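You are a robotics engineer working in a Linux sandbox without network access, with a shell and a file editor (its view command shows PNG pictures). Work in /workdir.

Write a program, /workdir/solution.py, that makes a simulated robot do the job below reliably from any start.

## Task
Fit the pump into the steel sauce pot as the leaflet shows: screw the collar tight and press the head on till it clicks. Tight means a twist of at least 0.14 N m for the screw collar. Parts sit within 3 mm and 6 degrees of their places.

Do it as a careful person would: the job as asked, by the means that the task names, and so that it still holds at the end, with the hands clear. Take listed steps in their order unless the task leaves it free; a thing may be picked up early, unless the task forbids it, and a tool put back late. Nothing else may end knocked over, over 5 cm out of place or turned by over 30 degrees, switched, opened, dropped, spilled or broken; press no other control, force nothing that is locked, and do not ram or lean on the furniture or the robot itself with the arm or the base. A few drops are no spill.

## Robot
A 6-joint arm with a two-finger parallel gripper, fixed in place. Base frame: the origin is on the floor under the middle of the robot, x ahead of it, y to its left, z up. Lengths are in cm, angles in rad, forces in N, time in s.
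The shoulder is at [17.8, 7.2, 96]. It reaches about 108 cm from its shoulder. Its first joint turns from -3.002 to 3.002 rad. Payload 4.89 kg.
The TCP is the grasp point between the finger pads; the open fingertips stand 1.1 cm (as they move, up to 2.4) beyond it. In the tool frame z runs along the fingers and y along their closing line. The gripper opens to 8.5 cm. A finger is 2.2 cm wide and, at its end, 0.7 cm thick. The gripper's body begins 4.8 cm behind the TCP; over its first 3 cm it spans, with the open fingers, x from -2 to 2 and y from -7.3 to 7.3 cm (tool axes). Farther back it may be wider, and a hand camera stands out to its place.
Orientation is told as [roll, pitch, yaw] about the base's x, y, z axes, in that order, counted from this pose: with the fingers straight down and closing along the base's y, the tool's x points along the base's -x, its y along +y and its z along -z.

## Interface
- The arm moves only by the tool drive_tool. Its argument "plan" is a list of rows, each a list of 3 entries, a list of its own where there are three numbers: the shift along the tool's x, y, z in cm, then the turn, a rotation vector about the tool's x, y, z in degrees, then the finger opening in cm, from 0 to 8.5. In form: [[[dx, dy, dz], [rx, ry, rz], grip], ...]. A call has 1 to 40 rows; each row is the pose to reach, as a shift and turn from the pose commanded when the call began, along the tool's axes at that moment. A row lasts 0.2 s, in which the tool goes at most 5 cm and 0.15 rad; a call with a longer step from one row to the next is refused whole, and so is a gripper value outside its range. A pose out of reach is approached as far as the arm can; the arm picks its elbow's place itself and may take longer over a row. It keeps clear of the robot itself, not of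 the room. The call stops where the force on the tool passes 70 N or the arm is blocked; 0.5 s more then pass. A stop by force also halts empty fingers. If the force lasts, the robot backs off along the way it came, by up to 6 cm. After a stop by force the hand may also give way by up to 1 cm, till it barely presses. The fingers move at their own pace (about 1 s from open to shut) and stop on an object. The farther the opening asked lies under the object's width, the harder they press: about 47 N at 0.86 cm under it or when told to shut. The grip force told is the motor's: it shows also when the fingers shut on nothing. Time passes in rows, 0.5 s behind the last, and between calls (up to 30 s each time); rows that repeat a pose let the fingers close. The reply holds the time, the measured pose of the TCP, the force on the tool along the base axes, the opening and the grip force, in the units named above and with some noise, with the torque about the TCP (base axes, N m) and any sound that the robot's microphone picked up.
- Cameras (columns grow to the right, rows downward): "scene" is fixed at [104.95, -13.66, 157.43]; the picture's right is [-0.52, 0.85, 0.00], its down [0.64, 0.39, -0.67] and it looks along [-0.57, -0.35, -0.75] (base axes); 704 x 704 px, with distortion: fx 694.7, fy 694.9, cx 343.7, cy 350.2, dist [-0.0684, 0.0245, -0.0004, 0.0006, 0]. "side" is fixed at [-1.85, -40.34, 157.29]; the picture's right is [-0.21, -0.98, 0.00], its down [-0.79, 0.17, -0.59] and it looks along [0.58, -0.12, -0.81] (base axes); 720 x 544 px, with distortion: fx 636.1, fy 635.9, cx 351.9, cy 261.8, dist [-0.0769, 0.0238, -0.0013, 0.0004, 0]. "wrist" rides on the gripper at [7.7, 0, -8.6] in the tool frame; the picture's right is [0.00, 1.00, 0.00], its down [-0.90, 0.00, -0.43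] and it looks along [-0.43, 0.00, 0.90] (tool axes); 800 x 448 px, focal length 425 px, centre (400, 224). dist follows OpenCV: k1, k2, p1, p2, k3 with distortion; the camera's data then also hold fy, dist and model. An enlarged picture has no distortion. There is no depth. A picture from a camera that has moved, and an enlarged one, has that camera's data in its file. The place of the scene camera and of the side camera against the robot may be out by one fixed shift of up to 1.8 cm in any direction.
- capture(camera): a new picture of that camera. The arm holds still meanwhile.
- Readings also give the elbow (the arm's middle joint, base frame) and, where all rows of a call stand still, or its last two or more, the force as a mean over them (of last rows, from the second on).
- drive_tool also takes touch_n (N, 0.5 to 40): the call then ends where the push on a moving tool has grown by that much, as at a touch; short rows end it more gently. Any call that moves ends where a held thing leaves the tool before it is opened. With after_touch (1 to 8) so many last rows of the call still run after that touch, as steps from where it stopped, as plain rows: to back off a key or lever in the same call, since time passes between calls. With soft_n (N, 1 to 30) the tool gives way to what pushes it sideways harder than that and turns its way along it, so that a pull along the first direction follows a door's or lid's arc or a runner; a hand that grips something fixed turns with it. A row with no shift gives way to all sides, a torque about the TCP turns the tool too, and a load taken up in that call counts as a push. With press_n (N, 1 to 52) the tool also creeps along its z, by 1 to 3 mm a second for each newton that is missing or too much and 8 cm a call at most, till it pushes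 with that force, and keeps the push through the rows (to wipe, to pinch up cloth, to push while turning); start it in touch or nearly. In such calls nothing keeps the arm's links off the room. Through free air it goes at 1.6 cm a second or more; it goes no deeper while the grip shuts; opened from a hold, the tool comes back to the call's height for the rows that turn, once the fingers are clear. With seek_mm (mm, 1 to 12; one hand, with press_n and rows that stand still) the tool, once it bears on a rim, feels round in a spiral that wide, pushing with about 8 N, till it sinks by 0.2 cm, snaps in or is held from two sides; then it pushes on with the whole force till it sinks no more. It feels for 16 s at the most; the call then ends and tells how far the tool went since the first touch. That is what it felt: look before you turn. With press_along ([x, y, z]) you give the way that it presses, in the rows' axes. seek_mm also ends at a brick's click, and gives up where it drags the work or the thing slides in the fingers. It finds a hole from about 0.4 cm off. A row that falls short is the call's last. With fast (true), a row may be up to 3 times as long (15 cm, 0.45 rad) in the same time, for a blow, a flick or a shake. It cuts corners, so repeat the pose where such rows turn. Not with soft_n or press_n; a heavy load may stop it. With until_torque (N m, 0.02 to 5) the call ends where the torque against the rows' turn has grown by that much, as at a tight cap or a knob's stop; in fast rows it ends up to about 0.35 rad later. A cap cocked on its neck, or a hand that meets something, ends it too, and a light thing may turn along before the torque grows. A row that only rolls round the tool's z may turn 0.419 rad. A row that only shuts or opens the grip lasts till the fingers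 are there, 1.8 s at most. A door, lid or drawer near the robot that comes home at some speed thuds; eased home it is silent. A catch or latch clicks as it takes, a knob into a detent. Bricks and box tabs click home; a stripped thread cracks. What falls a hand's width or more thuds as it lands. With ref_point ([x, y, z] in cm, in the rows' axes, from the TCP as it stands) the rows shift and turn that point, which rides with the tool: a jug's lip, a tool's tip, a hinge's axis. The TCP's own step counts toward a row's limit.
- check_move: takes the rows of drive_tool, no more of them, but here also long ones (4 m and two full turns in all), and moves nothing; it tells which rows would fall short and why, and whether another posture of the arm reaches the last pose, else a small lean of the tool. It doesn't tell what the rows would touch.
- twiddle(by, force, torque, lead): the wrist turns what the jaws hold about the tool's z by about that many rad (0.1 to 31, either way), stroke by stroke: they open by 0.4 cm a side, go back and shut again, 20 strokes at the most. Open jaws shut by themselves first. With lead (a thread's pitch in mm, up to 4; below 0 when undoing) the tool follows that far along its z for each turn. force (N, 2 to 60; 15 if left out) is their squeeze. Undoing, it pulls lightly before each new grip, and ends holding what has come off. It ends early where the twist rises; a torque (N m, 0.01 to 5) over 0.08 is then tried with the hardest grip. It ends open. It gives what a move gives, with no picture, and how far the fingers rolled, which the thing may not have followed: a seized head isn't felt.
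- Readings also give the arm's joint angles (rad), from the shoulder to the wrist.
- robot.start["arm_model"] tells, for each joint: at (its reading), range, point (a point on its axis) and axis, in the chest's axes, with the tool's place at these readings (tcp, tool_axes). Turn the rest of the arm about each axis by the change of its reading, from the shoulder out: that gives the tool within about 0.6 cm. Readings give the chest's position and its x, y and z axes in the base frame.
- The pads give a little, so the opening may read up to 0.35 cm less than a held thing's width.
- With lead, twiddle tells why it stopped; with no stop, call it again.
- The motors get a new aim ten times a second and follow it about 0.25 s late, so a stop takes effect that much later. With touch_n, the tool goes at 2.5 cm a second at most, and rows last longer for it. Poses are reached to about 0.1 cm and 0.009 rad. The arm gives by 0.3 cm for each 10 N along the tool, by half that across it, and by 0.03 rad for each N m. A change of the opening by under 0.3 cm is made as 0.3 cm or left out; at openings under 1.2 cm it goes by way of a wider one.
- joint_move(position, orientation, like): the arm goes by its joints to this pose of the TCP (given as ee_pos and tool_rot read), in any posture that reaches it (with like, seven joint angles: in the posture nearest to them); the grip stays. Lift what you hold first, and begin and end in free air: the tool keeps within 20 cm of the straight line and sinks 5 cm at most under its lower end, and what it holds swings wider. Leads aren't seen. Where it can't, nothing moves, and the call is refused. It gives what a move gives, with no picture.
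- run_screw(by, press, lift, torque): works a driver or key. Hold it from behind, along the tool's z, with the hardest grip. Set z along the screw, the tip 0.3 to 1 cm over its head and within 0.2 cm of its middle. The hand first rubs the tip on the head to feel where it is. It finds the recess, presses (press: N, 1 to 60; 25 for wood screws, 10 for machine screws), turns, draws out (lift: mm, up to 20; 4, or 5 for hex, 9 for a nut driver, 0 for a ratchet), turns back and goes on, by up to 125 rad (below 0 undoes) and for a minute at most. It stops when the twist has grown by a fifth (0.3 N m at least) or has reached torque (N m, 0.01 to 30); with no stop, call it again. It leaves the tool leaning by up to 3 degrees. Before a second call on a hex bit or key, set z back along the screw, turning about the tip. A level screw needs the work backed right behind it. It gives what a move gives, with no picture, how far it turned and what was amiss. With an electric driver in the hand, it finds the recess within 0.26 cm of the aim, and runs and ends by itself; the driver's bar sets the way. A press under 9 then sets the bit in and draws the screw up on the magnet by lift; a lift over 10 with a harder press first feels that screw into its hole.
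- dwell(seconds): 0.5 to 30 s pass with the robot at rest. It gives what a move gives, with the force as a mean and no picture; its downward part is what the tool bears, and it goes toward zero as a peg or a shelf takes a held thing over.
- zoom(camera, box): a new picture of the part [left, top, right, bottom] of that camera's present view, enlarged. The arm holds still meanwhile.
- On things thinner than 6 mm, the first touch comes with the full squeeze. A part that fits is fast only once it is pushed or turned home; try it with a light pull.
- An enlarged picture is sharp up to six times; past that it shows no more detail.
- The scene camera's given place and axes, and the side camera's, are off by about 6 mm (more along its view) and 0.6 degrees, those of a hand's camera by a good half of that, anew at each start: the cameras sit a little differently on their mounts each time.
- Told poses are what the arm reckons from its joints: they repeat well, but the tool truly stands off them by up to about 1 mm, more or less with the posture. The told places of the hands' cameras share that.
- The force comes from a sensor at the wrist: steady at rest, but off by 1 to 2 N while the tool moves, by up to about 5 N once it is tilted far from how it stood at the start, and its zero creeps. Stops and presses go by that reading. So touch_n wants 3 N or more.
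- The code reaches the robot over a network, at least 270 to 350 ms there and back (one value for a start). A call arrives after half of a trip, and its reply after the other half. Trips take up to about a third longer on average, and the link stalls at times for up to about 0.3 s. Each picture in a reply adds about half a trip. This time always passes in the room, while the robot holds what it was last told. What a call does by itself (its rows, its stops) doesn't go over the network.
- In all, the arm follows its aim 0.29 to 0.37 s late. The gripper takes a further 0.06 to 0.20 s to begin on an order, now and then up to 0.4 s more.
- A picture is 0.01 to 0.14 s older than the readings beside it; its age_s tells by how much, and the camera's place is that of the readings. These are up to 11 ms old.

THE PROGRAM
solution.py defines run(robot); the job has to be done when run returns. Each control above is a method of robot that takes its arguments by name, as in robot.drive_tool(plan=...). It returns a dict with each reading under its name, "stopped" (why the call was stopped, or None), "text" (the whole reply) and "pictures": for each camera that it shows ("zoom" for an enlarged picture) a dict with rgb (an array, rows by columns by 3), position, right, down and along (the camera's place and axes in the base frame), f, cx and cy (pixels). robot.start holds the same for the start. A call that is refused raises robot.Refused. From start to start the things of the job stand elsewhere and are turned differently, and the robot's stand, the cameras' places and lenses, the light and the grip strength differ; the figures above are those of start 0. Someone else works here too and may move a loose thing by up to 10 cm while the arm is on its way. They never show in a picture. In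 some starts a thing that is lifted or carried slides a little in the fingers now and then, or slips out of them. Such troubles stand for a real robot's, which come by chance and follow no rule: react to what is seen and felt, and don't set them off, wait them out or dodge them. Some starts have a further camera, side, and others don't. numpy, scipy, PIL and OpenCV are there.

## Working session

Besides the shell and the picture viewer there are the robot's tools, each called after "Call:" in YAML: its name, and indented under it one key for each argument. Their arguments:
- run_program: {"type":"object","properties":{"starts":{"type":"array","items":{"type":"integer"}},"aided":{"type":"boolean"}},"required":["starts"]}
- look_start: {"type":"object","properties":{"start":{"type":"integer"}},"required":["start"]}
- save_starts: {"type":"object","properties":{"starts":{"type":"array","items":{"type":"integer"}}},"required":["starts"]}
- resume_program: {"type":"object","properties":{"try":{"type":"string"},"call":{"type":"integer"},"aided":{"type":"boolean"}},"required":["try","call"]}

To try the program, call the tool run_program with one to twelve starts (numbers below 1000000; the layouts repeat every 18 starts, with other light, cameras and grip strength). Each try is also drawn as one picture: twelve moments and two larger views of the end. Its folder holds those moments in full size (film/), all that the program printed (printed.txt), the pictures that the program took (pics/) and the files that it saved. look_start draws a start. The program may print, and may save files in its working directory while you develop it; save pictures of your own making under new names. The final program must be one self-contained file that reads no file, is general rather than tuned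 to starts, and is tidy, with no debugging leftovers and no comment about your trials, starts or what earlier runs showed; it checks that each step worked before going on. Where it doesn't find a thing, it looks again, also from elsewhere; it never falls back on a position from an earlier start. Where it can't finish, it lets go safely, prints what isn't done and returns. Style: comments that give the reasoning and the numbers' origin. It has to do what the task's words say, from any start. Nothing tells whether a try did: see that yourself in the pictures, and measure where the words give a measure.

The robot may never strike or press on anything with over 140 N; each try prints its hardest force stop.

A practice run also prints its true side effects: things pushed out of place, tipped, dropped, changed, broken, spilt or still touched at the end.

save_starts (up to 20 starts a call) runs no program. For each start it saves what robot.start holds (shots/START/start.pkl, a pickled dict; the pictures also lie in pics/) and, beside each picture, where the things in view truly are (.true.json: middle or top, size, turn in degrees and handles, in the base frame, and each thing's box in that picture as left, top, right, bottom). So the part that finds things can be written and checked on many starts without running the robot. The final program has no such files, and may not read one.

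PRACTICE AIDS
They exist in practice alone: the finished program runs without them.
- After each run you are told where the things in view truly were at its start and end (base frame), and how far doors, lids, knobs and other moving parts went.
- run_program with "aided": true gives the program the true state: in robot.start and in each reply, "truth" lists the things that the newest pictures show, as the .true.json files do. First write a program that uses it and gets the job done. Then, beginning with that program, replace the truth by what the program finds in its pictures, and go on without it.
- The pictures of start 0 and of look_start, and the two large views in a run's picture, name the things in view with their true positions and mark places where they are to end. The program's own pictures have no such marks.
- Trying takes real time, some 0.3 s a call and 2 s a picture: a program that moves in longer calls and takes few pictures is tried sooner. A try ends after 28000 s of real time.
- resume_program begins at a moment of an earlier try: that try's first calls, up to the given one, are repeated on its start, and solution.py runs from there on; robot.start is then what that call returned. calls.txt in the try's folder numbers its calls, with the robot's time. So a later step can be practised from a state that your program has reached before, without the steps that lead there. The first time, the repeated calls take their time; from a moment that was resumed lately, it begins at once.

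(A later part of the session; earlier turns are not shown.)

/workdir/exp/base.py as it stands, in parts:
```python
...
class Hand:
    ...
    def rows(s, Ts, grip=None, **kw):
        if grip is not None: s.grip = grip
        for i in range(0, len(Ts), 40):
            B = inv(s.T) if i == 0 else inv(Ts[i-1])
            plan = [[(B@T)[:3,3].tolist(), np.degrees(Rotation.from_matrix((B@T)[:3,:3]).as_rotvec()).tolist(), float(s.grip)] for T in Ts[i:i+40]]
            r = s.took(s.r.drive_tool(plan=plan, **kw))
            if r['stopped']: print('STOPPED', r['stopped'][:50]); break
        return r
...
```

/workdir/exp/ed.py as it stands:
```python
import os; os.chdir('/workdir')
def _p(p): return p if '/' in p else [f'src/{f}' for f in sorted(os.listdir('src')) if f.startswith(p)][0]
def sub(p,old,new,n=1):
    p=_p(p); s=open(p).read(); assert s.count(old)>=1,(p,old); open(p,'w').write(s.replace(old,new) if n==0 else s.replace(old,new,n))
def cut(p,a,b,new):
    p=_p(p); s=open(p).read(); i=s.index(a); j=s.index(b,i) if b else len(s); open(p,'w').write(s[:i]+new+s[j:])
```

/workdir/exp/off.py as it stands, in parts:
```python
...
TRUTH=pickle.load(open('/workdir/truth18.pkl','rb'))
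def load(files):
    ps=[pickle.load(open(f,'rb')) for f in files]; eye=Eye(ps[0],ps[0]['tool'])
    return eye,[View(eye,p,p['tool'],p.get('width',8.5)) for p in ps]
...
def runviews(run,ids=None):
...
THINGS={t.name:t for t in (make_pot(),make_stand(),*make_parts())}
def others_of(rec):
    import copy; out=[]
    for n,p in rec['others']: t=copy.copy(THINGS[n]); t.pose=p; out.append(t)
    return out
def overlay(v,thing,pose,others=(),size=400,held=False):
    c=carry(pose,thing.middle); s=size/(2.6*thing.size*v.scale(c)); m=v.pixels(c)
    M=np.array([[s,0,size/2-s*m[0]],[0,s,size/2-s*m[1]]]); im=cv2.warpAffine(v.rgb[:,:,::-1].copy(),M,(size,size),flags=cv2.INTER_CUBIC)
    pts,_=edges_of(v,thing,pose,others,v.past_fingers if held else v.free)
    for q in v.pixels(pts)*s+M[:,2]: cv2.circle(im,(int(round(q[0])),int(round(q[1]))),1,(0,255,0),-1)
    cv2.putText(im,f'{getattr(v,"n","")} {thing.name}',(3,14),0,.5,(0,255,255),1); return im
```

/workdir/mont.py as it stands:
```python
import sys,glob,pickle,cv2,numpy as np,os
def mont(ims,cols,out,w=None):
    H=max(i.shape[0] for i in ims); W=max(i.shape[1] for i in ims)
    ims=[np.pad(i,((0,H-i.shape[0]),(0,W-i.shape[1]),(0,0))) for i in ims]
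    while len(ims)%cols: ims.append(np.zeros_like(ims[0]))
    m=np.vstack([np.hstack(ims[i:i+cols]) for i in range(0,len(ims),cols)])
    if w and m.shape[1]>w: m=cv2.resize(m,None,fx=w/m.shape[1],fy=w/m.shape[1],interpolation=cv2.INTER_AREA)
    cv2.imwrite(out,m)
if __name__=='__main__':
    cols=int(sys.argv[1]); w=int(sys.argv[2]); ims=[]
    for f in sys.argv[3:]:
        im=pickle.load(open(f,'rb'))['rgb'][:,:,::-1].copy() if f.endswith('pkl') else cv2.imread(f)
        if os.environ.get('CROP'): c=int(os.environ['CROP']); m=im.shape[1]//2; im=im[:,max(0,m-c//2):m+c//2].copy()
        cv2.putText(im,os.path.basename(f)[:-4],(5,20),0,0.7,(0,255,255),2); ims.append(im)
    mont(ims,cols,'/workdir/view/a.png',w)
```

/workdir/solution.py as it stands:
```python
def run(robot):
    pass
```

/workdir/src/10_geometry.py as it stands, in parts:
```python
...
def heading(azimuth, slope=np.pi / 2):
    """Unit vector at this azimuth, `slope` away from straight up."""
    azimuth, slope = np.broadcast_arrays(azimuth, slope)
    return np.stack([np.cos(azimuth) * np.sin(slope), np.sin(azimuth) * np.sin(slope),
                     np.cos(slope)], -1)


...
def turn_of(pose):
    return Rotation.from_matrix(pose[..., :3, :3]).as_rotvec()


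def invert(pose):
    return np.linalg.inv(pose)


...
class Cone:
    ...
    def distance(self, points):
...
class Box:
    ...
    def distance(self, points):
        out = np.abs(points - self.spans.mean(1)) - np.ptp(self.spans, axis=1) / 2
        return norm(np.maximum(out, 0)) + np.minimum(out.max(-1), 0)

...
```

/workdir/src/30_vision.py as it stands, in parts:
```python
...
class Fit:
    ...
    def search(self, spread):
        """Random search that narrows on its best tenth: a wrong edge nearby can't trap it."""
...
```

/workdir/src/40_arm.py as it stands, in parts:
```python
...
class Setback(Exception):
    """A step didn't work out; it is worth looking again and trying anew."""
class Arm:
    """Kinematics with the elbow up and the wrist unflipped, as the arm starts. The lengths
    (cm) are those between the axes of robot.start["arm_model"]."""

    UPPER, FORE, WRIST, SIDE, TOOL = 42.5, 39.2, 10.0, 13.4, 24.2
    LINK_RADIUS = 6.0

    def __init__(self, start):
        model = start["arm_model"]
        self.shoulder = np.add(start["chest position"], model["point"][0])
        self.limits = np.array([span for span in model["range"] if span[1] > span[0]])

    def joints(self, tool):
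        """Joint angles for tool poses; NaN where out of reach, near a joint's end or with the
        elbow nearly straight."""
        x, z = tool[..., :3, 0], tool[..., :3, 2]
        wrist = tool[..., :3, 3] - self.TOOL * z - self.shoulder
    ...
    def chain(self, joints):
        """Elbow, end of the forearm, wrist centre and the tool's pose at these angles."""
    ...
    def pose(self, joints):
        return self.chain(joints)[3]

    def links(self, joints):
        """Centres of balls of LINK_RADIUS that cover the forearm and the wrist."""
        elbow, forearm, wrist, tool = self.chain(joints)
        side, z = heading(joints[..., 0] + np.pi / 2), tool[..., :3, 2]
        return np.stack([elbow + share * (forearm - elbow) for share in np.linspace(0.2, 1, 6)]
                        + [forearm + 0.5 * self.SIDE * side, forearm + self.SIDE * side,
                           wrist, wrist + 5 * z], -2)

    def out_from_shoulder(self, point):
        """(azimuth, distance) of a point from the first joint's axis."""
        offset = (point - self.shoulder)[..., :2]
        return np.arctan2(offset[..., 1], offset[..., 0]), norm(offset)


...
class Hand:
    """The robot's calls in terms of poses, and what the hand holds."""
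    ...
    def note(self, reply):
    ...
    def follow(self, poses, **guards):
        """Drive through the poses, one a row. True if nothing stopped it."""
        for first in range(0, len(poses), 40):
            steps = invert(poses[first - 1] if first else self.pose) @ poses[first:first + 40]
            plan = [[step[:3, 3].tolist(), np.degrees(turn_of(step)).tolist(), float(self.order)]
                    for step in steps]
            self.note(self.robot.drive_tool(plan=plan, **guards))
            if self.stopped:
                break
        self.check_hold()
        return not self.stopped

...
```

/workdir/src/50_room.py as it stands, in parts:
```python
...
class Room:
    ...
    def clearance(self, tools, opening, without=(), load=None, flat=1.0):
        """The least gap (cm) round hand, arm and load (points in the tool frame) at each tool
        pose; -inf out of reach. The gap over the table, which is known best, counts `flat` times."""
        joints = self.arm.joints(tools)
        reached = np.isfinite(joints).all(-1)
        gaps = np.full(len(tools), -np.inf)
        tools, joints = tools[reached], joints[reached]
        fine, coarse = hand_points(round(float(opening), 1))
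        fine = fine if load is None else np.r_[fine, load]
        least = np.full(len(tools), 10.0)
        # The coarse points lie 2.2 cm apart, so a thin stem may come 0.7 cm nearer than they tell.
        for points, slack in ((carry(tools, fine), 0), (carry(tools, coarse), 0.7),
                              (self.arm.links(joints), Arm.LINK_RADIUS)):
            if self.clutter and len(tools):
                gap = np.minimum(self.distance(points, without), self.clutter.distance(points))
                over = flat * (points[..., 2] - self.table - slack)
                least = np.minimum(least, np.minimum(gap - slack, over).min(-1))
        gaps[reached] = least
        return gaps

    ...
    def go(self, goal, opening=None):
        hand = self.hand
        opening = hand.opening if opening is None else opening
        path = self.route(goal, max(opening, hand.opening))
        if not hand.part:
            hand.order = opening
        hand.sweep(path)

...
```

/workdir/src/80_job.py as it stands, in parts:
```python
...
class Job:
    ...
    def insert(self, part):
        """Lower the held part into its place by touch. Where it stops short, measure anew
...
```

View /workdir/view/a.png

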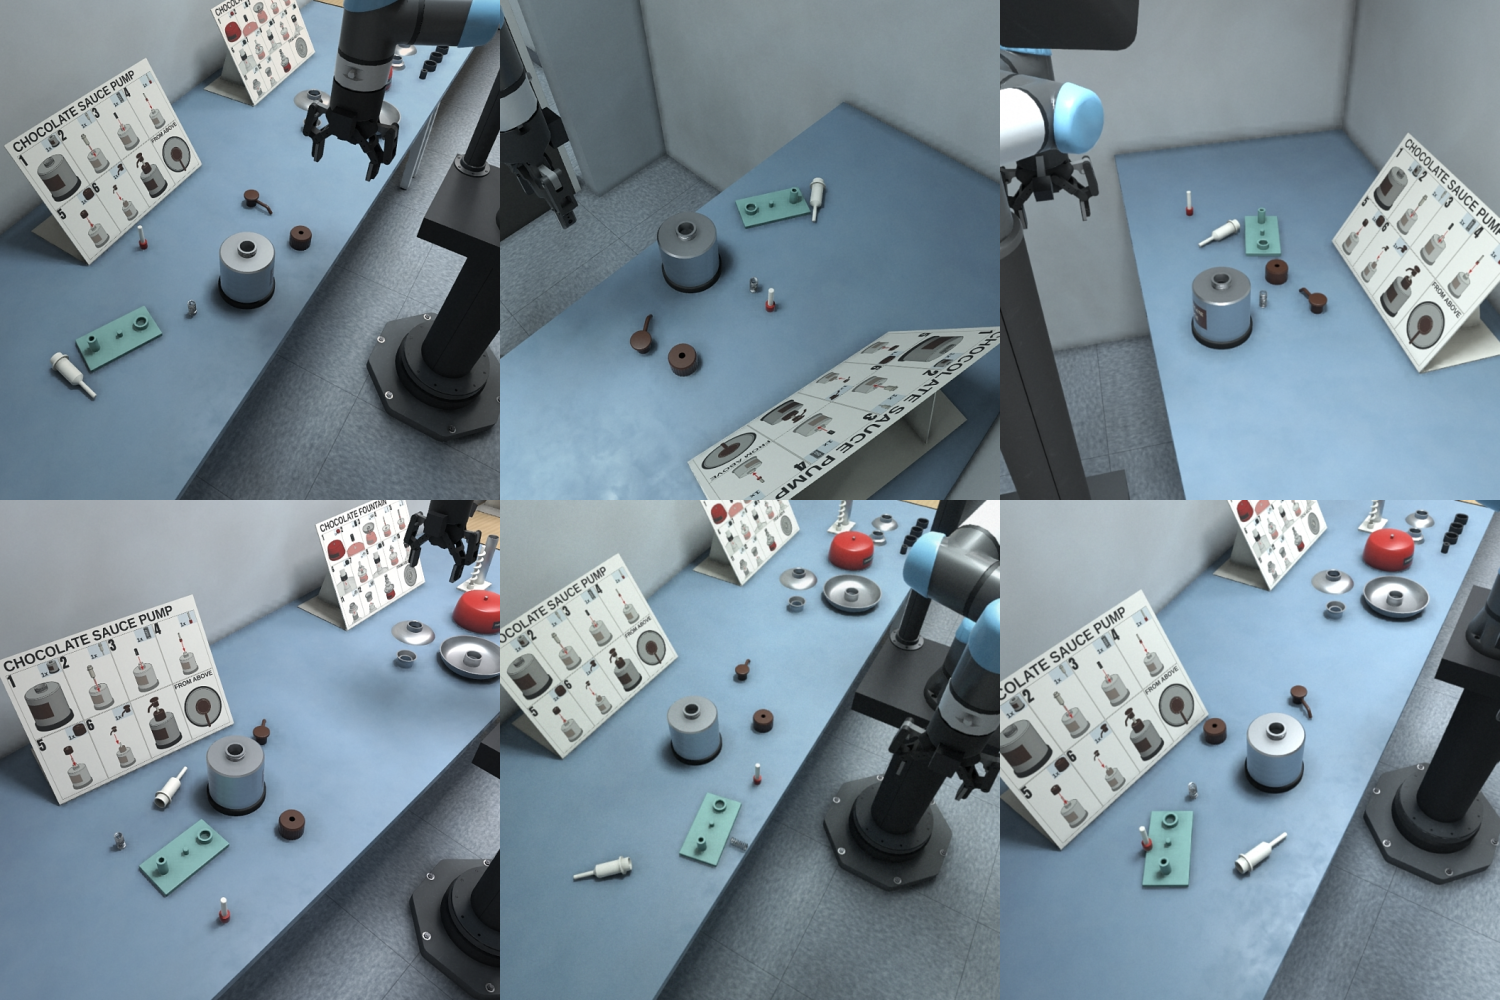

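```bash
cd /workdir && cat src/1* src/2* src/3* src/4* > solution.py && cat >> solution.py <<'E'
import pickle
def run(robot):
    hand=Hand(robot); arm=hand.arm; out=[]
    rng=np.random.default_rng(0)
    for n in range(260):
        lift=rng.uniform(-0.5,1.1); bend=rng.uniform(0.5,2.5); dip=rng.uniform(-0.8,0.8); swing=np.pi/2+rng.uniform(-0.8,0.8); roll=rng.uniform(-2,2)
        j=np.array([hand.joints[0],lift,bend,lift+bend-dip,swing,roll]); p=arm.pose(j)
        if not 74<p[2,3]<120 or arm.out_from_shoulder(p[:3,3])[1]<35: continue
        sign=1 if n%2 else -1
        a=np.linspace(hand.joints,j,5)[1:]; b=np.tile(j,(34,1)); b[:,0]=np.r_[np.linspace(j[0],sign*1.2,5)[1:],np.linspace(sign*1.25,sign*2.7,30)]
        js=np.r_[a,b]; steps=invert(hand.pose)@arm.pose(js)
        plan=[[s[:3,3].tolist(),np.degrees(turn_of(s)).tolist(),8.5] for s in steps]
        try: r=robot.check_move(plan=plan); t=r['text']
        except robot.Refused as e: t='REFUSED '+str(e)
        out.append((js,t))
    pickle.dump(out,open('chk.pkl','wb'))
    for js,t in out[:4]: print(np.round(js[-1],2),t[:400])
E
```

```text
(no output)
```

Call:
run_program:
  starts: [4]
  aided: true

```text
start 4: the program ran to its end; ended at 51 s after 135 calls; force stops 0; side effects: none; picture: runs/017_start4/film.png
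truly, at the start (base frame, cm): steel sauce pot middle [45.4, -48.5, 80.3], turned -113.0 degrees; pump barrel middle [80.9, -46.7, 75.3], turned -135.0 degrees; pump spring middle [62.4, -26.8, 74.8], turned -176.0 degrees; pump plunger middle [47.3, -31.1, 77.3], turned 8.0 degrees; screw collar middle [32.3, -38.0, 75.7], turned 136.0 degrees; pump head middle [18.4, -51.2, 75.5], turned -77.0 degrees; pump parts stand middle [62.1, -33.6, 76.2], turned -169.0 degrees
truly, at the end (base frame, cm): steel sauce pot middle [45.4, -48.5, 80.3], turned -113.0 degrees; pump barrel middle [80.9, -46.7, 75.3], turned -135.0 degrees; pump spring middle [62.4, -26.8, 74.8], turned -176.0 degrees; pump plunger middle [47.3, -31.1, 77.3], turned 8.0 degrees; screw collar middle [32.3, -38.0, 75.7], turned 136.0 degrees; pump head middle [18.4, -51.2, 75.5], turned -77.0 degrees; pump parts stand middle [62.1, -33.6, 76.2], turned -169.0 degrees
[-2.7   0.81  0.51  0.74  0.82  0.92] would fall short: row 24, 27, 28, 29, 30, 31, 32, 33, 34, 35, 36, 37, 38 (row 24: joint 3 at its end (1 is at the shoulder); short by 3.6 cm and 5.986 rad; another posture of the arm reaches the last pose)
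[ 2.7  -0.22  2.23  1.94  1.25 -0.31] would fall short: row 13, 14, 15, 16, 17, 18, 19, 20, 21, 22, 23, 24, 25, 26, 27, 28, 29, 30, 31, 32, 33, 34, 35, 36, 37, 38 (row 13: the arm would meet the robot's body; short by 2.3 cm and 0.052 rad; another posture of the arm reaches the last pose)
[-2.7   0.6   1.28  2.46  1.93  0.1 ] would fall short: row 24, 25, 26, 27, 28, 29, 30, 31, 32, 33, 34, 35, 36, 37, 38 (row 24: the arm would meet the robot's body; short by 2.1 cm and 0.017 rad; no clear posture reaches the last pose from here)
[-2.7   0.41  1.14  1.41  1.31 -0.43] would fall short: row 23, 24, 25, 26, 27, 28, 29, 30, 31, 32, 33, 34, 35, 36, 37, 38 (row 23: the arm would meet the robot's body; short by 2.5 cm and 0.035 rad; no clear posture reaches the last pose from here; it does with the tool turned by [-0.384, 0.332, -0.157] rad about the base axes)
```

```bash
cd /workdir && python - <<'E'
import pickle,numpy as np,sys,re
sys.path.insert(0,'exp')
from off import *
st=pickle.load(open('shots/0/start.pkl','rb')); arm=Arm(st)
out=pickle.load(open('runs/017_start4/chk.pkl','rb')); rows=[]
for js,t in out:
    m=re.search(r"\(row (\d+): ([^;]*)",t)
    if not m: rows.append((js[-1,0],*js[-1,1:5],'ok '+t[:30])); continue
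    k=int(m[1])-1; rows.append((js[k,0],*js[k,1:5],m[2][:30]+f' r{k}'))
for r in sorted(rows,key=lambda r:(np.sign(r[0]),r[1])): print(np.round(r[:5],2),r[5])
E
```

```text
[-1.55 -0.3   2.2   1.4   0.99] joint 6 at its end (1 is at th r14
[-1.9  -0.18  2.38  2.85  0.78] the arm would meet the robot's r21
[-1.6  -0.16  1.75  1.59  1.07] joint 6 at its end (1 is at th r15
[-2.05 -0.07  1.63  1.33  1.09] the arm would meet the robot's r24
[-1.9  -0.06  2.38  3.07  1.07] the arm would meet the robot's r21
[-2.05 -0.06  1.91  1.78  1.47] the arm would meet the robot's r24
[-2.05 -0.03  1.69  1.89  1.95] the arm would meet the robot's r24
[-2.05 -0.    2.01  2.36  2.  ] the arm would meet the robot's r24
[-1.7   0.05  2.49  2.84  1.06] joint 6 at its end (1 is at th r17
[-2.05  0.08  1.65  1.69  1.34] the arm would meet the robot's r24
[-2.05  0.16  1.73  1.58  1.71] the arm would meet the robot's r24
[-1.95  0.25  1.61  2.04  1.98] the arm would meet the robot's r22
[-1.95  0.27  1.6   2.2   1.5 ] the arm would meet the robot's r22
[-1.6   0.29  1.44  1.22  1.05] joint 6 at its end (1 is at th r15
[-1.7   0.31  2.01  1.65  1.53] joint 6 at its end (1 is at th r17
[-1.95  0.32  1.49  2.22  2.09] the arm would meet the robot's r22
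[-1.95  0.33  1.73  1.45  1.58] the arm would meet the robot's r22
[-1.95  0.37  2.26  2.38  1.74] the arm would meet the robot's r22
[-1.95  0.38  1.69  1.51  1.  ] the arm would meet the robot's r22
[-1.95  0.4   1.47  1.23  0.91] the arm would meet the robot's r22
[-1.95  0.41  1.14  1.41  1.31] the arm would meet the robot's r22
[-1.95  0.42  1.35  2.17  2.09] the arm would meet the robot's r22
[-1.95  0.43  1.35  1.53  1.62] the arm would meet the robot's r22
[-1.95  0.44  1.61  1.55  1.67] the arm would meet the robot's r22
[-1.95  0.47  1.53  1.46  1.81] the arm would meet the robot's r22
[-1.95  0.51  2.29  3.32  1.01] the arm would meet the robot's r22
[-1.95  0.51  0.95  1.37  2.01] the arm would meet the robot's r22
[-1.95  0.51  2.35  2.96  2.3 ] the arm would meet the robot's r22
[-1.55  0.52  2.18  3.04  1.6 ] joint 6 at its end (1 is at th r14
[-2.    0.53  1.19  1.62  0.81] the arm would meet the robot's r23
[-2.    0.56  1.82  3.05  1.7 ] the arm would meet the robot's r23
[-2.    0.57  1.36  2.51  1.83] the arm would meet the robot's r23
[-2.    0.58  1.92  2.96  2.25] the arm would meet the robot's r23
[-1.95  0.59  2.04  3.3   0.94] joint 6 at its end (1 is at th r22
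[-2.    0.6   1.28  2.46  1.93] the arm would meet the robot's r23
[-2.    0.61  0.89  0.75  1.84] the arm would meet the robot's r23
[-2.    0.64  1.42  2.05  2.03] the arm would meet the robot's r23
[-2.05  0.64  1.92  2.27  2.12] the arm would meet the robot's r24
[-2.05  0.66  1.63  2.97  2.12] the arm would meet the robot's r24
[-2.05  0.66  1.02  1.7   2.02] the arm would meet the robot's r24
[-2.05  0.69  1.56  1.74  1.67] the arm would meet the robot's r24
[-1.8   0.69  2.2   3.47  1.9 ] the arm would meet the robot's r19
[-2.05  0.71  1.49  2.16  2.03] the arm would meet the robot's r24
[-2.05  0.73  0.75  1.19  1.41] the arm would meet the robot's r24
[-2.1   0.76  0.98  1.14  0.86] the arm would meet the robot's r25
[-1.25  0.76  1.43  1.82  1.68] joint 6 at its end (1 is at th r8
[-2.1   0.78  1.14  1.45  1.13] the arm would meet the robot's r25
[-2.    0.81  0.51  0.74  0.82] joint 3 at its end (1 is at th r23
[-2.25  0.81  2.29  3.54  0.82] the arm would meet the robot's r28
[-2.2   0.83  1.29  1.54  1.96] the arm would meet the robot's r27
[-2.3   0.83  2.03  3.27  0.81] the arm would meet the robot's r29
[-2.2   0.84  0.53  1.02  1.41] the arm would meet the robot's r27
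[-2.25  0.88  0.99  2.45  1.84] the arm would meet the robot's r28
[-2.3   0.89  1.13  2.01  1.72] the arm would meet the robot's r29
[-1.95  0.93  0.6   2.01  1.79] joint 3 at its end (1 is at th r22
[-2.65  0.93  1.67  3.34  1.91] the arm would meet the robot's r36
[-1.95  0.96  0.75  2.4   0.88] joint 3 at its end (1 is at th r22
[-2.65  0.98  0.8   1.64  1.88] the arm would meet the robot's r36
[-0.98  0.98  2.44  4.2   2.15] the arm would meet the robot's r6
[-2.65  1.01  0.9   1.89  0.81] the arm would meet the robot's r36
[-2.65  1.05  0.64  1.25  1.53] the arm would meet the robot's r36
[-2.2   1.06  1.23  2.96  1.82] joint 6 at its end (1 is at th r27
[ 0.82 -0.5   2.28  2.05  1.76] the arm would meet the robot's r6
[ 0.82 -0.3   1.95  2.01  1.08] the arm would meet the robot's r6
[ 1.35 -0.24  1.88  1.87  2.23] the arm would meet the robot's r10
[ 1.45 -0.22  2.23  1.94  1.25] the arm would meet the robot's r12
[ 1.45 -0.21  2.    2.44  1.45] the arm would meet the robot's r12
[ 1.55 -0.18  2.36  2.66  1.67] the arm would meet the robot's r14
[ 1.75 -0.11  2.28  2.6   0.97] the arm would meet the robot's r18
[ 1.7  -0.11  2.22  2.63  1.54] joint 6 at its end (1 is at th r17
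[ 1.85 -0.08  2.22  2.52  1.85] the arm would meet the robot's r20
[ 1.9  -0.06  2.01  2.05  2.34] the arm would meet the robot's r21
[ 1.9  -0.05  2.35  2.44  1.39] the arm would meet the robot's r21
[2.05 0.   1.93 1.29 1.32] the arm would meet the robot's r24
[2.05 0.02 2.33 2.9  1.19] the arm would meet the robot's r24
[1.45 0.07 1.64 1.7  1.77] joint 6 at its end (1 is at th r12
[2.2  0.1  2.38 2.72 1.46] the arm would meet the robot's r27
[2.2  0.1  1.92 2.45 1.  ] the arm would meet the robot's r27
[2.2  0.11 1.63 0.97 1.46] the arm would meet the robot's r27
[2.2  0.13 2.25 2.42 2.23] the arm would meet the robot's r27
[2.2  0.16 2.14 2.09 2.31] the arm would meet the robot's r27
[1.2  0.17 1.58 2.37 1.42] joint 6 at its end (1 is at th r7
[2.2  0.17 2.48 2.78 1.06] the arm would meet the robot's r27
[2.2  0.18 2.26 3.09 1.9 ] the arm would meet the robot's r27
[2.2  0.18 1.74 1.13 2.29] the arm would meet the robot's r27
[2.25 0.28 1.92 2.49 2.19] the arm would meet the robot's r28
[1.65 0.32 2.36 3.37 2.12] joint 6 at its end (1 is at th r16
[2.2  0.33 1.53 1.24 1.36] the arm would meet the robot's r27
[2.2  0.33 1.99 2.69 1.12] the arm would meet the robot's r27
[2.2  0.33 1.43 2.1  1.14] the arm would meet the robot's r27
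[2.2  0.36 1.84 1.78 0.95] the arm would meet the robot's r27
[2.2  0.36 1.39 1.06 0.84] the arm would meet the robot's r27
[2.2  0.4  2.37 2.95 1.03] the arm would meet the robot's r27
[1.3  0.41 1.21 1.69 1.73] joint 6 at its end (1 is at th r9
[2.2  0.43 0.89 0.83 1.55] the arm would meet the robot's r27
[2.2  0.45 1.82 2.34 0.95] the arm would meet the robot's r27
[2.2  0.46 2.08 3.04 1.28] the arm would meet the robot's r27
[2.2  0.46 2.42 3.57 1.57] the arm would meet the robot's r27
[2.2  0.46 1.81 1.61 0.88] the arm would meet the robot's r27
[2.2  0.51 1.49 2.55 1.85] the arm would meet the robot's r27
[2.2  0.53 0.85 0.85 1.86] the arm would meet the robot's r27
[2.   0.54 2.07 2.94 0.86] the arm would meet the robot's r23
[2.2  0.57 1.24 2.54 2.31] the arm would meet the robot's r27
[1.65 0.58 0.9  0.77 1.35] joint 6 at its end (1 is at th r16
[2.2  0.58 1.62 2.38 1.77] the arm would meet the robot's r27
[2.2  0.6  2.04 2.8  0.96] the arm would meet the robot's r27
[2.2  0.61 1.38 1.45 1.29] the arm would meet the robot's r27
[1.5  0.62 1.09 1.28 1.68] joint 6 at its end (1 is at th r13
[1.6  0.62 2.39 3.61 2.15] joint 6 at its end (1 is at th r15
[2.2  0.62 0.91 0.79 1.32] the arm would meet the robot's r27
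[2.2  0.66 0.67 1.56 1.6 ] the arm would meet the robot's r27
[2.2  0.67 1.55 2.28 1.13] the arm would meet the robot's r27
[2.2  0.68 1.92 1.91 0.95] the arm would meet the robot's r27
[2.2  0.7  1.44 2.41 1.95] the arm would meet the robot's r27
[2.2  0.71 1.69 2.34 0.79] the arm would meet the robot's r27
[2.2  0.72 2.21 3.52 1.6 ] the arm would meet the robot's r27
[2.2  0.72 1.73 2.73 1.92] the arm would meet the robot's r27
[2.2  0.72 1.6  2.85 1.39] the arm would meet the robot's r27
[2.2  0.74 0.53 1.16 1.08] the arm would meet the robot's r27
[1.25 0.75 1.46 2.7  1.2 ] joint 6 at its end (1 is at th r8
[2.2  0.76 1.05 2.5  1.86] the arm would meet the robot's r27
[2.2  0.77 1.68 3.04 0.9 ] the arm would meet the robot's r27
[1.8  0.8  0.68 0.82 2.01] joint 6 at its end (1 is at th r19
[2.2  0.82 1.28 2.15 2.09] the arm would meet the robot's r27
[2.2  0.82 1.56 1.88 2.37] the arm would meet the robot's r27
[1.8  0.85 1.47 2.36 1.18] joint 6 at its end (1 is at th r19
[2.2  0.85 1.03 1.18 0.95] the arm would meet the robot's r27
[2.1  0.86 1.08 2.31 0.85] the arm would meet the robot's r25
[2.2  0.87 0.86 1.76 1.7 ] the arm would meet the robot's r27
[2.2  0.87 0.66 1.71 1.03] the arm would meet the robot's r27
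[2.2  0.92 0.65 2.36 1.24] the arm would meet the robot's r27
[2.2  0.92 0.95 1.68 0.91] the arm would meet the robot's r27
[2.2  0.96 0.59 1.03 1.44] the arm would meet the robot's r27
[2.2  0.97 0.8  2.41 2.32] the arm would meet the robot's r27
[2.2  1.03 0.8  1.07 2.19] the arm would meet the robot's r27
```

```bash
cd /workdir && python - <<'E'
import pickle,numpy as np,sys,cv2
sys.path.insert(0,'exp')
from off import *
def ray(s,px,cam='scene'):
    P=pickle.load(open(f'shots/{s}/start.pkl','rb'))['pictures'][cam]
    d=np.array(P['along'])+np.array(P['right'])*(px[0]-P['cx'])/P['f']*1.03+np.array(P['down'])*(px[1]-P['cy'])/P['f']*1.03
    return np.array(P['position']),d
for s,px in ((0,(665,237)),(4,(574,204)),(0,(591,321)),(4,(498,272))):
    o,d=ray(s,px); print(s,o+d*(79.75-o[2])/d[2])
st=pickle.load(open('shots/0/start.pkl','rb')); arm=Arm(st)
for L in range(18):
    az=[];
    for k,v in TRUTH[L].items():
        if any(n in k for n in('pot','pump','collar')) and 'stand' not in k:
            c=np.array(v['centre'] if isinstance(v,dict) else v[0]); a,r=arm.out_from_shoulder(c); az.append(a-np.arcsin(13.4/r))
    print(L,np.round([min(az),max(az)],2),end='; ')
out=[]
for s in (2,6,13,14):
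    P=pickle.load(open(f'shots/{s}/start.pkl','rb'))['pictures']; out.append(P['side']['rgb'][:,:,::-1].copy())
mont(out,2,'view/a.png',1200)
E
```

```text
0 [ -7.9  -14.81  79.75]
4 [ -8.2  -16.57  79.75]
0 [ 19.92 -19.5   79.75]
4 [ 16.24 -22.07  79.75]
0 [-1.42 -0.8 ]; 1 [-1.26 -0.7 ]; 2 [-1.14 -0.65]; 3 [-1.21 -0.59]; 4 [-1.59 -0.66]; 5 [0.56 1.07]; 6 [-1.19 -0.69]; 7 [0.4  0.95]; 8 [0.23 1.02]; 9 [-1.46 -0.91]; 10 [-1.18 -0.58]; 11 [0.42 1.08]; 12 [0.43 0.77]; 13 [0.46 1.06]; 14 [-1.42 -0.83]; 15 [0.31 0.98]; 16 [0.56 1.11]; 17 [0.56 1.11]; 
```

View /workdir/view/a.png

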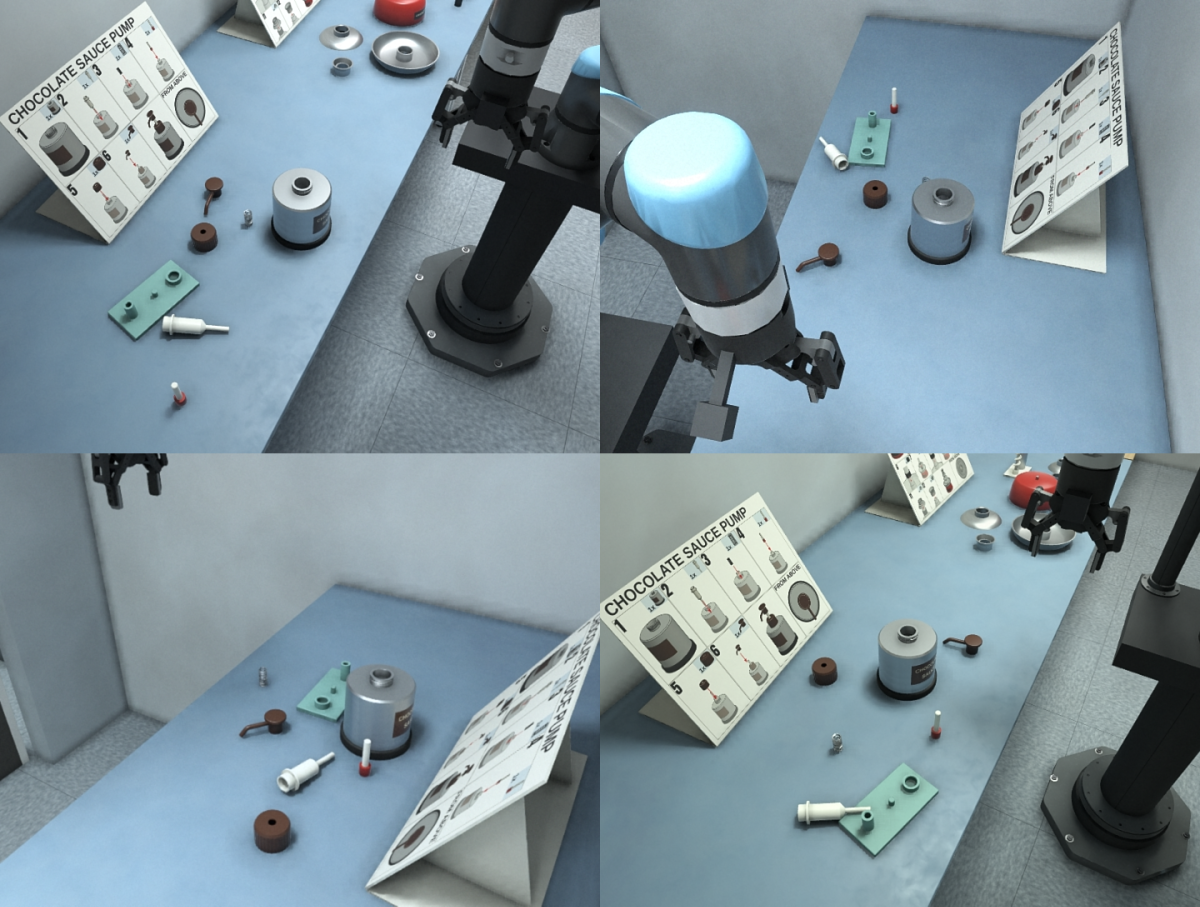

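```bash
cd /workdir && python - <<'E'
import pickle,numpy as np,sys,re
sys.path.insert(0,'exp')
from off import *
from scipy.optimize import minimize
st=pickle.load(open('shots/0/start.pkl','rb')); arm=Arm(st)
out=pickle.load(open('runs/017_start4/chk.pkl','rb')); bad=[];good=[]
for js,t in out:
    m=re.search(r"\(row (\d+): ([^;]*)",t); k=int(m[1])-1
    if 'body' in m[2]: bad.append(js[k]); good.append(js[k-1])
bad=np.array(bad);good=np.array(good)
def balls(j):
    e,f,w,t=arm.chain(j); side=heading(j[...,0]+np.pi/2)
    up=np.stack([arm.shoulder+s*(e-arm.shoulder)+arm.SIDE*side for s in (0,.5,1)]+[e],-2)
    return np.concatenate([up,arm.links(j)],-2)
for boxes in ([Box(None,(-14,20),(-22,22),(72,80)),Box(None,(-11,-5),(-19,-12),(80,140)),Box(None,(-13,-5),(-23,-8),(128,142))],[Box(None,(-14,20),(-22,22),(72,80)),Box(None,(-11,-4.5),(-20,-11),(80,140))]):
    d=lambda j:np.min([b.distance(balls(j)) for b in boxes],0).min(-1)-6
    db=d(bad); o=np.argsort(-db)
    print(np.round(np.percentile(db,[0,10,50,90,100]),1),np.round(np.percentile(d(good),[0,10,50,90,100]),1))
    for k in o[:8]: print(bad[k].round(2),round(db[k],1))
print([ (s,round(float(d(np.delete(pickle.load(open(f'shots/{s}/start.pkl','rb'))['joint angles'],2))),1)) for s in range(18)])
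E
```

```text
[-8.8 -5.4 -2.3 -1.9  0.4] [-6.6 -4.6 -1.7 -1.3  1.2]
[ 2.    0.54  2.07  2.94  0.86 -1.05] 0.4
[-2.3   0.89  1.13  2.01  1.72  0.89] 0.2
[-1.8   0.69  2.2   3.47  1.9   1.28] -0.1
[-2.25  0.88  0.99  2.45  1.84  0.86] -0.4
[ 2.1   0.86  1.08  2.31  0.85 -0.93] -0.8
[-1.9  -0.18  2.38  2.85  0.78 -0.71] -1.2
[-2.2   0.84  0.53  1.02  1.41 -0.  ] -1.6
[-1.9  -0.06  2.38  3.07  1.07 -1.03] -1.7
[-9.2 -4.6 -2.9 -1.2  1.7] [-4.6 -3.5 -2.3 -0.6  2.7]
[-1.8   0.69  2.2   3.47  1.9   1.28] 1.7
[-2.3   0.89  1.13  2.01  1.72  0.89] 0.8
[-2.25  0.88  0.99  2.45  1.84  0.86] 0.5
[-2.2   0.84  0.53  1.02  1.41 -0.  ] -0.2
[-2.1   0.78  1.14  1.45  1.13 -0.55] -0.2
[-2.2   0.83  1.29  1.54  1.96 -1.2 ] -0.5
[ 2.    0.54  2.07  2.94  0.86 -1.05] -0.6
[-2.3   0.83  2.03  3.27  0.81  0.63] -0.7
[(0, 9.1), (1, 7.9), (2, 9.3), (3, -0.7), (4, 7.7), (5, 5.4), (6, -3.8), (7, 10.0), (8, 10.0), (9, 5.1), (10, 8.9), (11, 8.9), (12, 10.0), (13, 8.6), (14, 7.4), (15, 10.0), (16, 0.4), (17, 10.0)]
```

```bash
cd /workdir && python - <<'E'
import sys
sys.path.insert(0,'exp')
from ed import *
sub('40','''    def links(self, joints):
        """Centres of balls of LINK_RADIUS that cover the forearm and the wrist."""
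        elbow, forearm, wrist, tool = self.chain(joints)
        side, z = heading(joints[..., 0] + np.pi / 2), tool[..., :3, 2]
        return np.stack([elbow + share * (forearm - elbow) for share in np.linspace(0.2, 1, 6)]
                        + [forearm + 0.5 * self.SIDE * side, forearm + self.SIDE * side,
                           wrist, wrist + 5 * z], -2)
''','''    def links(self, joints):
        """Centres of balls of LINK_RADIUS that cover the elbow, the forearm and the wrist."""
        elbow, forearm, wrist, tool = self.chain(joints)
        side = self.SIDE * heading(joints[..., 0] + np.pi / 2)
        return np.stack([elbow + share * (forearm - elbow) for share in np.linspace(0, 1, 7)]
                        + [elbow + side, forearm + side / 2, forearm + side,
                           wrist, wrist + 5 * tool[..., :3, 2]], -2)
''')
sub('40','''    LINK_RADIUS = 6.0
''','''    LINK_RADIUS = 6.0
    # The robot's own plate and camera mast, drawn round where check_move stops the arm.
    BODY = Box(None, (-14, 20), (-22, 22), (72, 80)), Box(None, (-12, -5.5), (-21, -9), (80, 142))
''')
sub('40','''            self.note(self.robot.drive_tool(plan=plan, **guards))
            if self.stopped:
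''','''            reply = self.robot.drive_tool(plan=plan, **guards)
            self.note(reply)
            if "out of reach" in reply["text"]:
                raise Setback("the arm can't get there")
            if self.stopped:
''')
sub('50','''            if self.clutter and len(tools):
                gap = np.minimum(self.distance(points, without), self.clutter.distance(points))
                over = flat * (points[..., 2] - self.table - slack)
                least = np.minimum(least, np.minimum(gap - slack, over).min(-1))
''','''            around = [box.distance(points) - slack for box in Arm.BODY]
            if self.clutter and len(tools):
                around += [self.distance(points, without) - slack, self.clutter.distance(points) - slack,
                           flat * (points[..., 2] - self.table - slack)]
            least = np.minimum(least, np.min(around, (0, 2), initial=10))
''')
sub('50','''        opening = hand.opening if opening is None else opening
        path''','''        opening = min(hand.opening, OPEN) if opening is None else opening
        path''')
E
grep -h "fit spring v" runs/015_start{8,0,9,5,13}/log.txt | sed -E 's/ +/ /g' | cut -c1-170
python - <<'E'
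import sys
sys.path.insert(0,'/workdir/exp')
from off import *
out=[]
for run in ('015_start8','015_start0','015_start9','015_start5','015_start13'):
    eye,V,st=runviews(run); seen=set()
    for r in st['fits']:
        if r['name']=='spring':
            for n in r['views']:
                if n not in seen and len(seen)<4: seen.add(n); out.append(overlay(V[n],THINGS['spring'],r['pose'],others_of(r),300,r['held']))
    while len(out)%4: out.append(np.zeros((300,300,3),np.uint8))
mont(out,4,'/workdir/view/a.png',1200)
E
```

```text
[148s c55] fit spring v[21, 22] q0.66 w35 <[50.32 64.13 73.95] tilt5.3 yaw-2> moved [ 0.12 0.19 -0.03] TRUE err [-0.02 0.07 -0.05] tilt 0 
[148s c55] fit spring v[21, 22] q0.37 w-33 <[49.57 61.43 74.03] tilt74.9 yaw77> moved [-0.13 -0.11 -0.26] TRUE err [-0.27 -0.8 -1.3 ] tilt 0 
[148s c55] fit spring v[21, 22] q0.58 w17 <[50.25 63.83 73.98] tilt0.0 yaw-1> moved [-0.03 -0.14 0. ] TRUE err [-0.05 -0.07 -0.02] tilt 0 
[153s c57] fit spring v[23] q0.41 w-9 <[50.2 63.88 73.98] tilt0.0 yaw72> moved [-0.05 0.05 0. ] TRUE err [-0.1 -0.02 -0.02] tilt 0 
[165s c64] fit spring v[25] q0.66 w8 <[50.27 51.31 90.22] tilt0.9 yaw60> moved [-0.03 0.02 -0. ] TRUE err [-0.1 -0. -0.08] tilt 1 
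[165s c64] fit spring v[25] q0.91 w22 <[50.17 51.33 90.11] tilt3.5 yaw60> moved [-0.06 0.02 -0.12] TRUE err [-0.12 -0. -0.2 ] tilt 1 
[241s c94] fit spring v[30, 31] q0.62 w27 <[ 61.85 -53.44 73.82] tilt3.3 yaw4> moved [-0.09 -0.02 -0.07] TRUE err [-0.08 -0.17 -0.18] tilt 0 
[241s c94] fit spring v[30, 31] q0.56 w14 <[ 61.93 -53.33 73.89] tilt0.0 yaw6> moved [0. 0.04 0. ] TRUE err [-0.07 -0.13 -0.11] tilt 0 
[245s c96] fit spring v[32] q0.75 w26 <[ 61.98 -53.31 73.89] tilt0.0 yaw-135> moved [0.06 0.02 0. ] TRUE err [-0.02 -0.11 -0.11] tilt 0 
[260s c104] fit spring v[34] q0.62 w6 <[ 44.67 -53.74 89.68] tilt0.6 yaw-120> moved [ 0.03 -0.01 -0.02] TRUE err [-0.04 -0.13 -0.12] tilt 0 
[260s c104] fit spring v[34] q0.87 w19 <[ 44.73 -53.82 89.63] tilt3.2 yaw-120> moved [ 0.04 -0.03 -0.07] TRUE err [-0.03 -0.14 -0.17] tilt 0 
[186s c71] fit spring v[24, 25] q0.77 w65 <[ 56.1 -45.41 74.55] tilt86.9 yaw22> moved [ 0.1 -0.09 -0.18] TRUE err [-0.01 -0.08 -0.15] tilt 90 
[186s c71] fit spring v[24, 25] q0.52 w5 <[ 56.04 -45.36 74.83] tilt90.0 yaw-64> moved [-0.04 0.01 0. ] TRUE err [-0.04 -0.07 0.03] tilt 90 
[199s c74] fit spring v[26] q0.80 w39 <[ 56.04 -45.37 74.55] tilt86.9 yaw-153> moved [-0.05 0.04 0. ] TRUE err [-0.06 -0.04 -0.15] tilt 90 
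[214s c82] fit spring v[28] q0.74 w18 <[ 23.6 -58.72 93.24] tilt31.1 yaw150> moved [ 0.11 -0.05 0.06] TRUE err [ 0.12 -0.16 -0.12] tilt 33 
[214s c82] fit spring v[28] q0.79 w22 <[ 23.7 -58.79 93.19] tilt30.7 yaw151> moved [ 0.18 -0.1 0.02] TRUE err [ 0.18 -0.21 -0.17] tilt 33 
[197s c71] fit spring v[24, 25] q0.72 w50 <[48.81 69.44 73.9 ] tilt2.2 yaw3> moved [ 0.05 0.04 -0.07] TRUE err [ 0.01 0.07 -0.1 ] tilt 0 
[197s c71] fit spring v[24, 25] q0.32 w-48 <[49.92 66.92 74.06] tilt76.6 yaw115> moved [ 0.13 -0.4 -0.27] TRUE err [ 0.38 -0.79 -1.32] tilt 0 
[197s c71] fit spring v[24, 25] q0.65 w34 <[48.8 69.36 73.97] tilt0.0 yaw2> moved [-0.01 -0.01 0. ] TRUE err [ 0. 0.06 -0.03] tilt 0 
[202s c73] fit spring v[26] q0.75 w26 <[48.75 69.41 73.97] tilt0.0 yaw94> moved [-0.05 0.05 0. ] TRUE err [-0.05 0.11 -0.03] tilt 0 
[216s c81] fit spring v[28] q0.55 w2 <[46.16 56.68 90.75] tilt0.6 yaw70> moved [ 0.01 -0.02 -0. ] TRUE err [-0.05 0.1 -0.05] tilt 0 
[216s c81] fit spring v[28] q0.95 w20 <[46.22 56.51 90.73] tilt3.9 yaw70> moved [ 0.04 -0.1 -0.03] TRUE err [-0.02 0.02 -0.08] tilt 0 
[135s c53] fit spring v[21, 22] q0.76 w57 <[28.35 67.73 73.91] tilt1.8 yaw0> moved [ 0.04 0.05 -0.22] TRUE err [ 0.01 0.07 -0.09] tilt 0 
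[135s c53] fit spring v[21, 22] q0.61 w24 <[28.27 67.75 74.13] tilt0.0 yaw2> moved [-0.04 -0.01 0. ] TRUE err [-0.03 0.05 0.13] tilt 0 
[140s c55] fit spring v[23] q0.70 w21 <[28.35 67.74 73.91] tilt1.8 yaw-43> moved [-0.01 0.01 0. ] TRUE err [ 0.01 0.07 -0.09] tilt 0 
[154s c63] fit spring v[25] q0.78 w12 <[48.65 56.29 90.05] tilt0.8 yaw-40> moved [ 0.08 -0.08 0.04] TRUE err [ 0.03 -0.09 -0.25] tilt 2 
[154s c63] fit spring v[25] q0.90 w16 <[48.68 56.25 90.09] tilt2.1 yaw-40> moved [ 0.09 -0.09 0.07] TRUE err [ 0.04 -0.1 -0.22] tilt 2 
```

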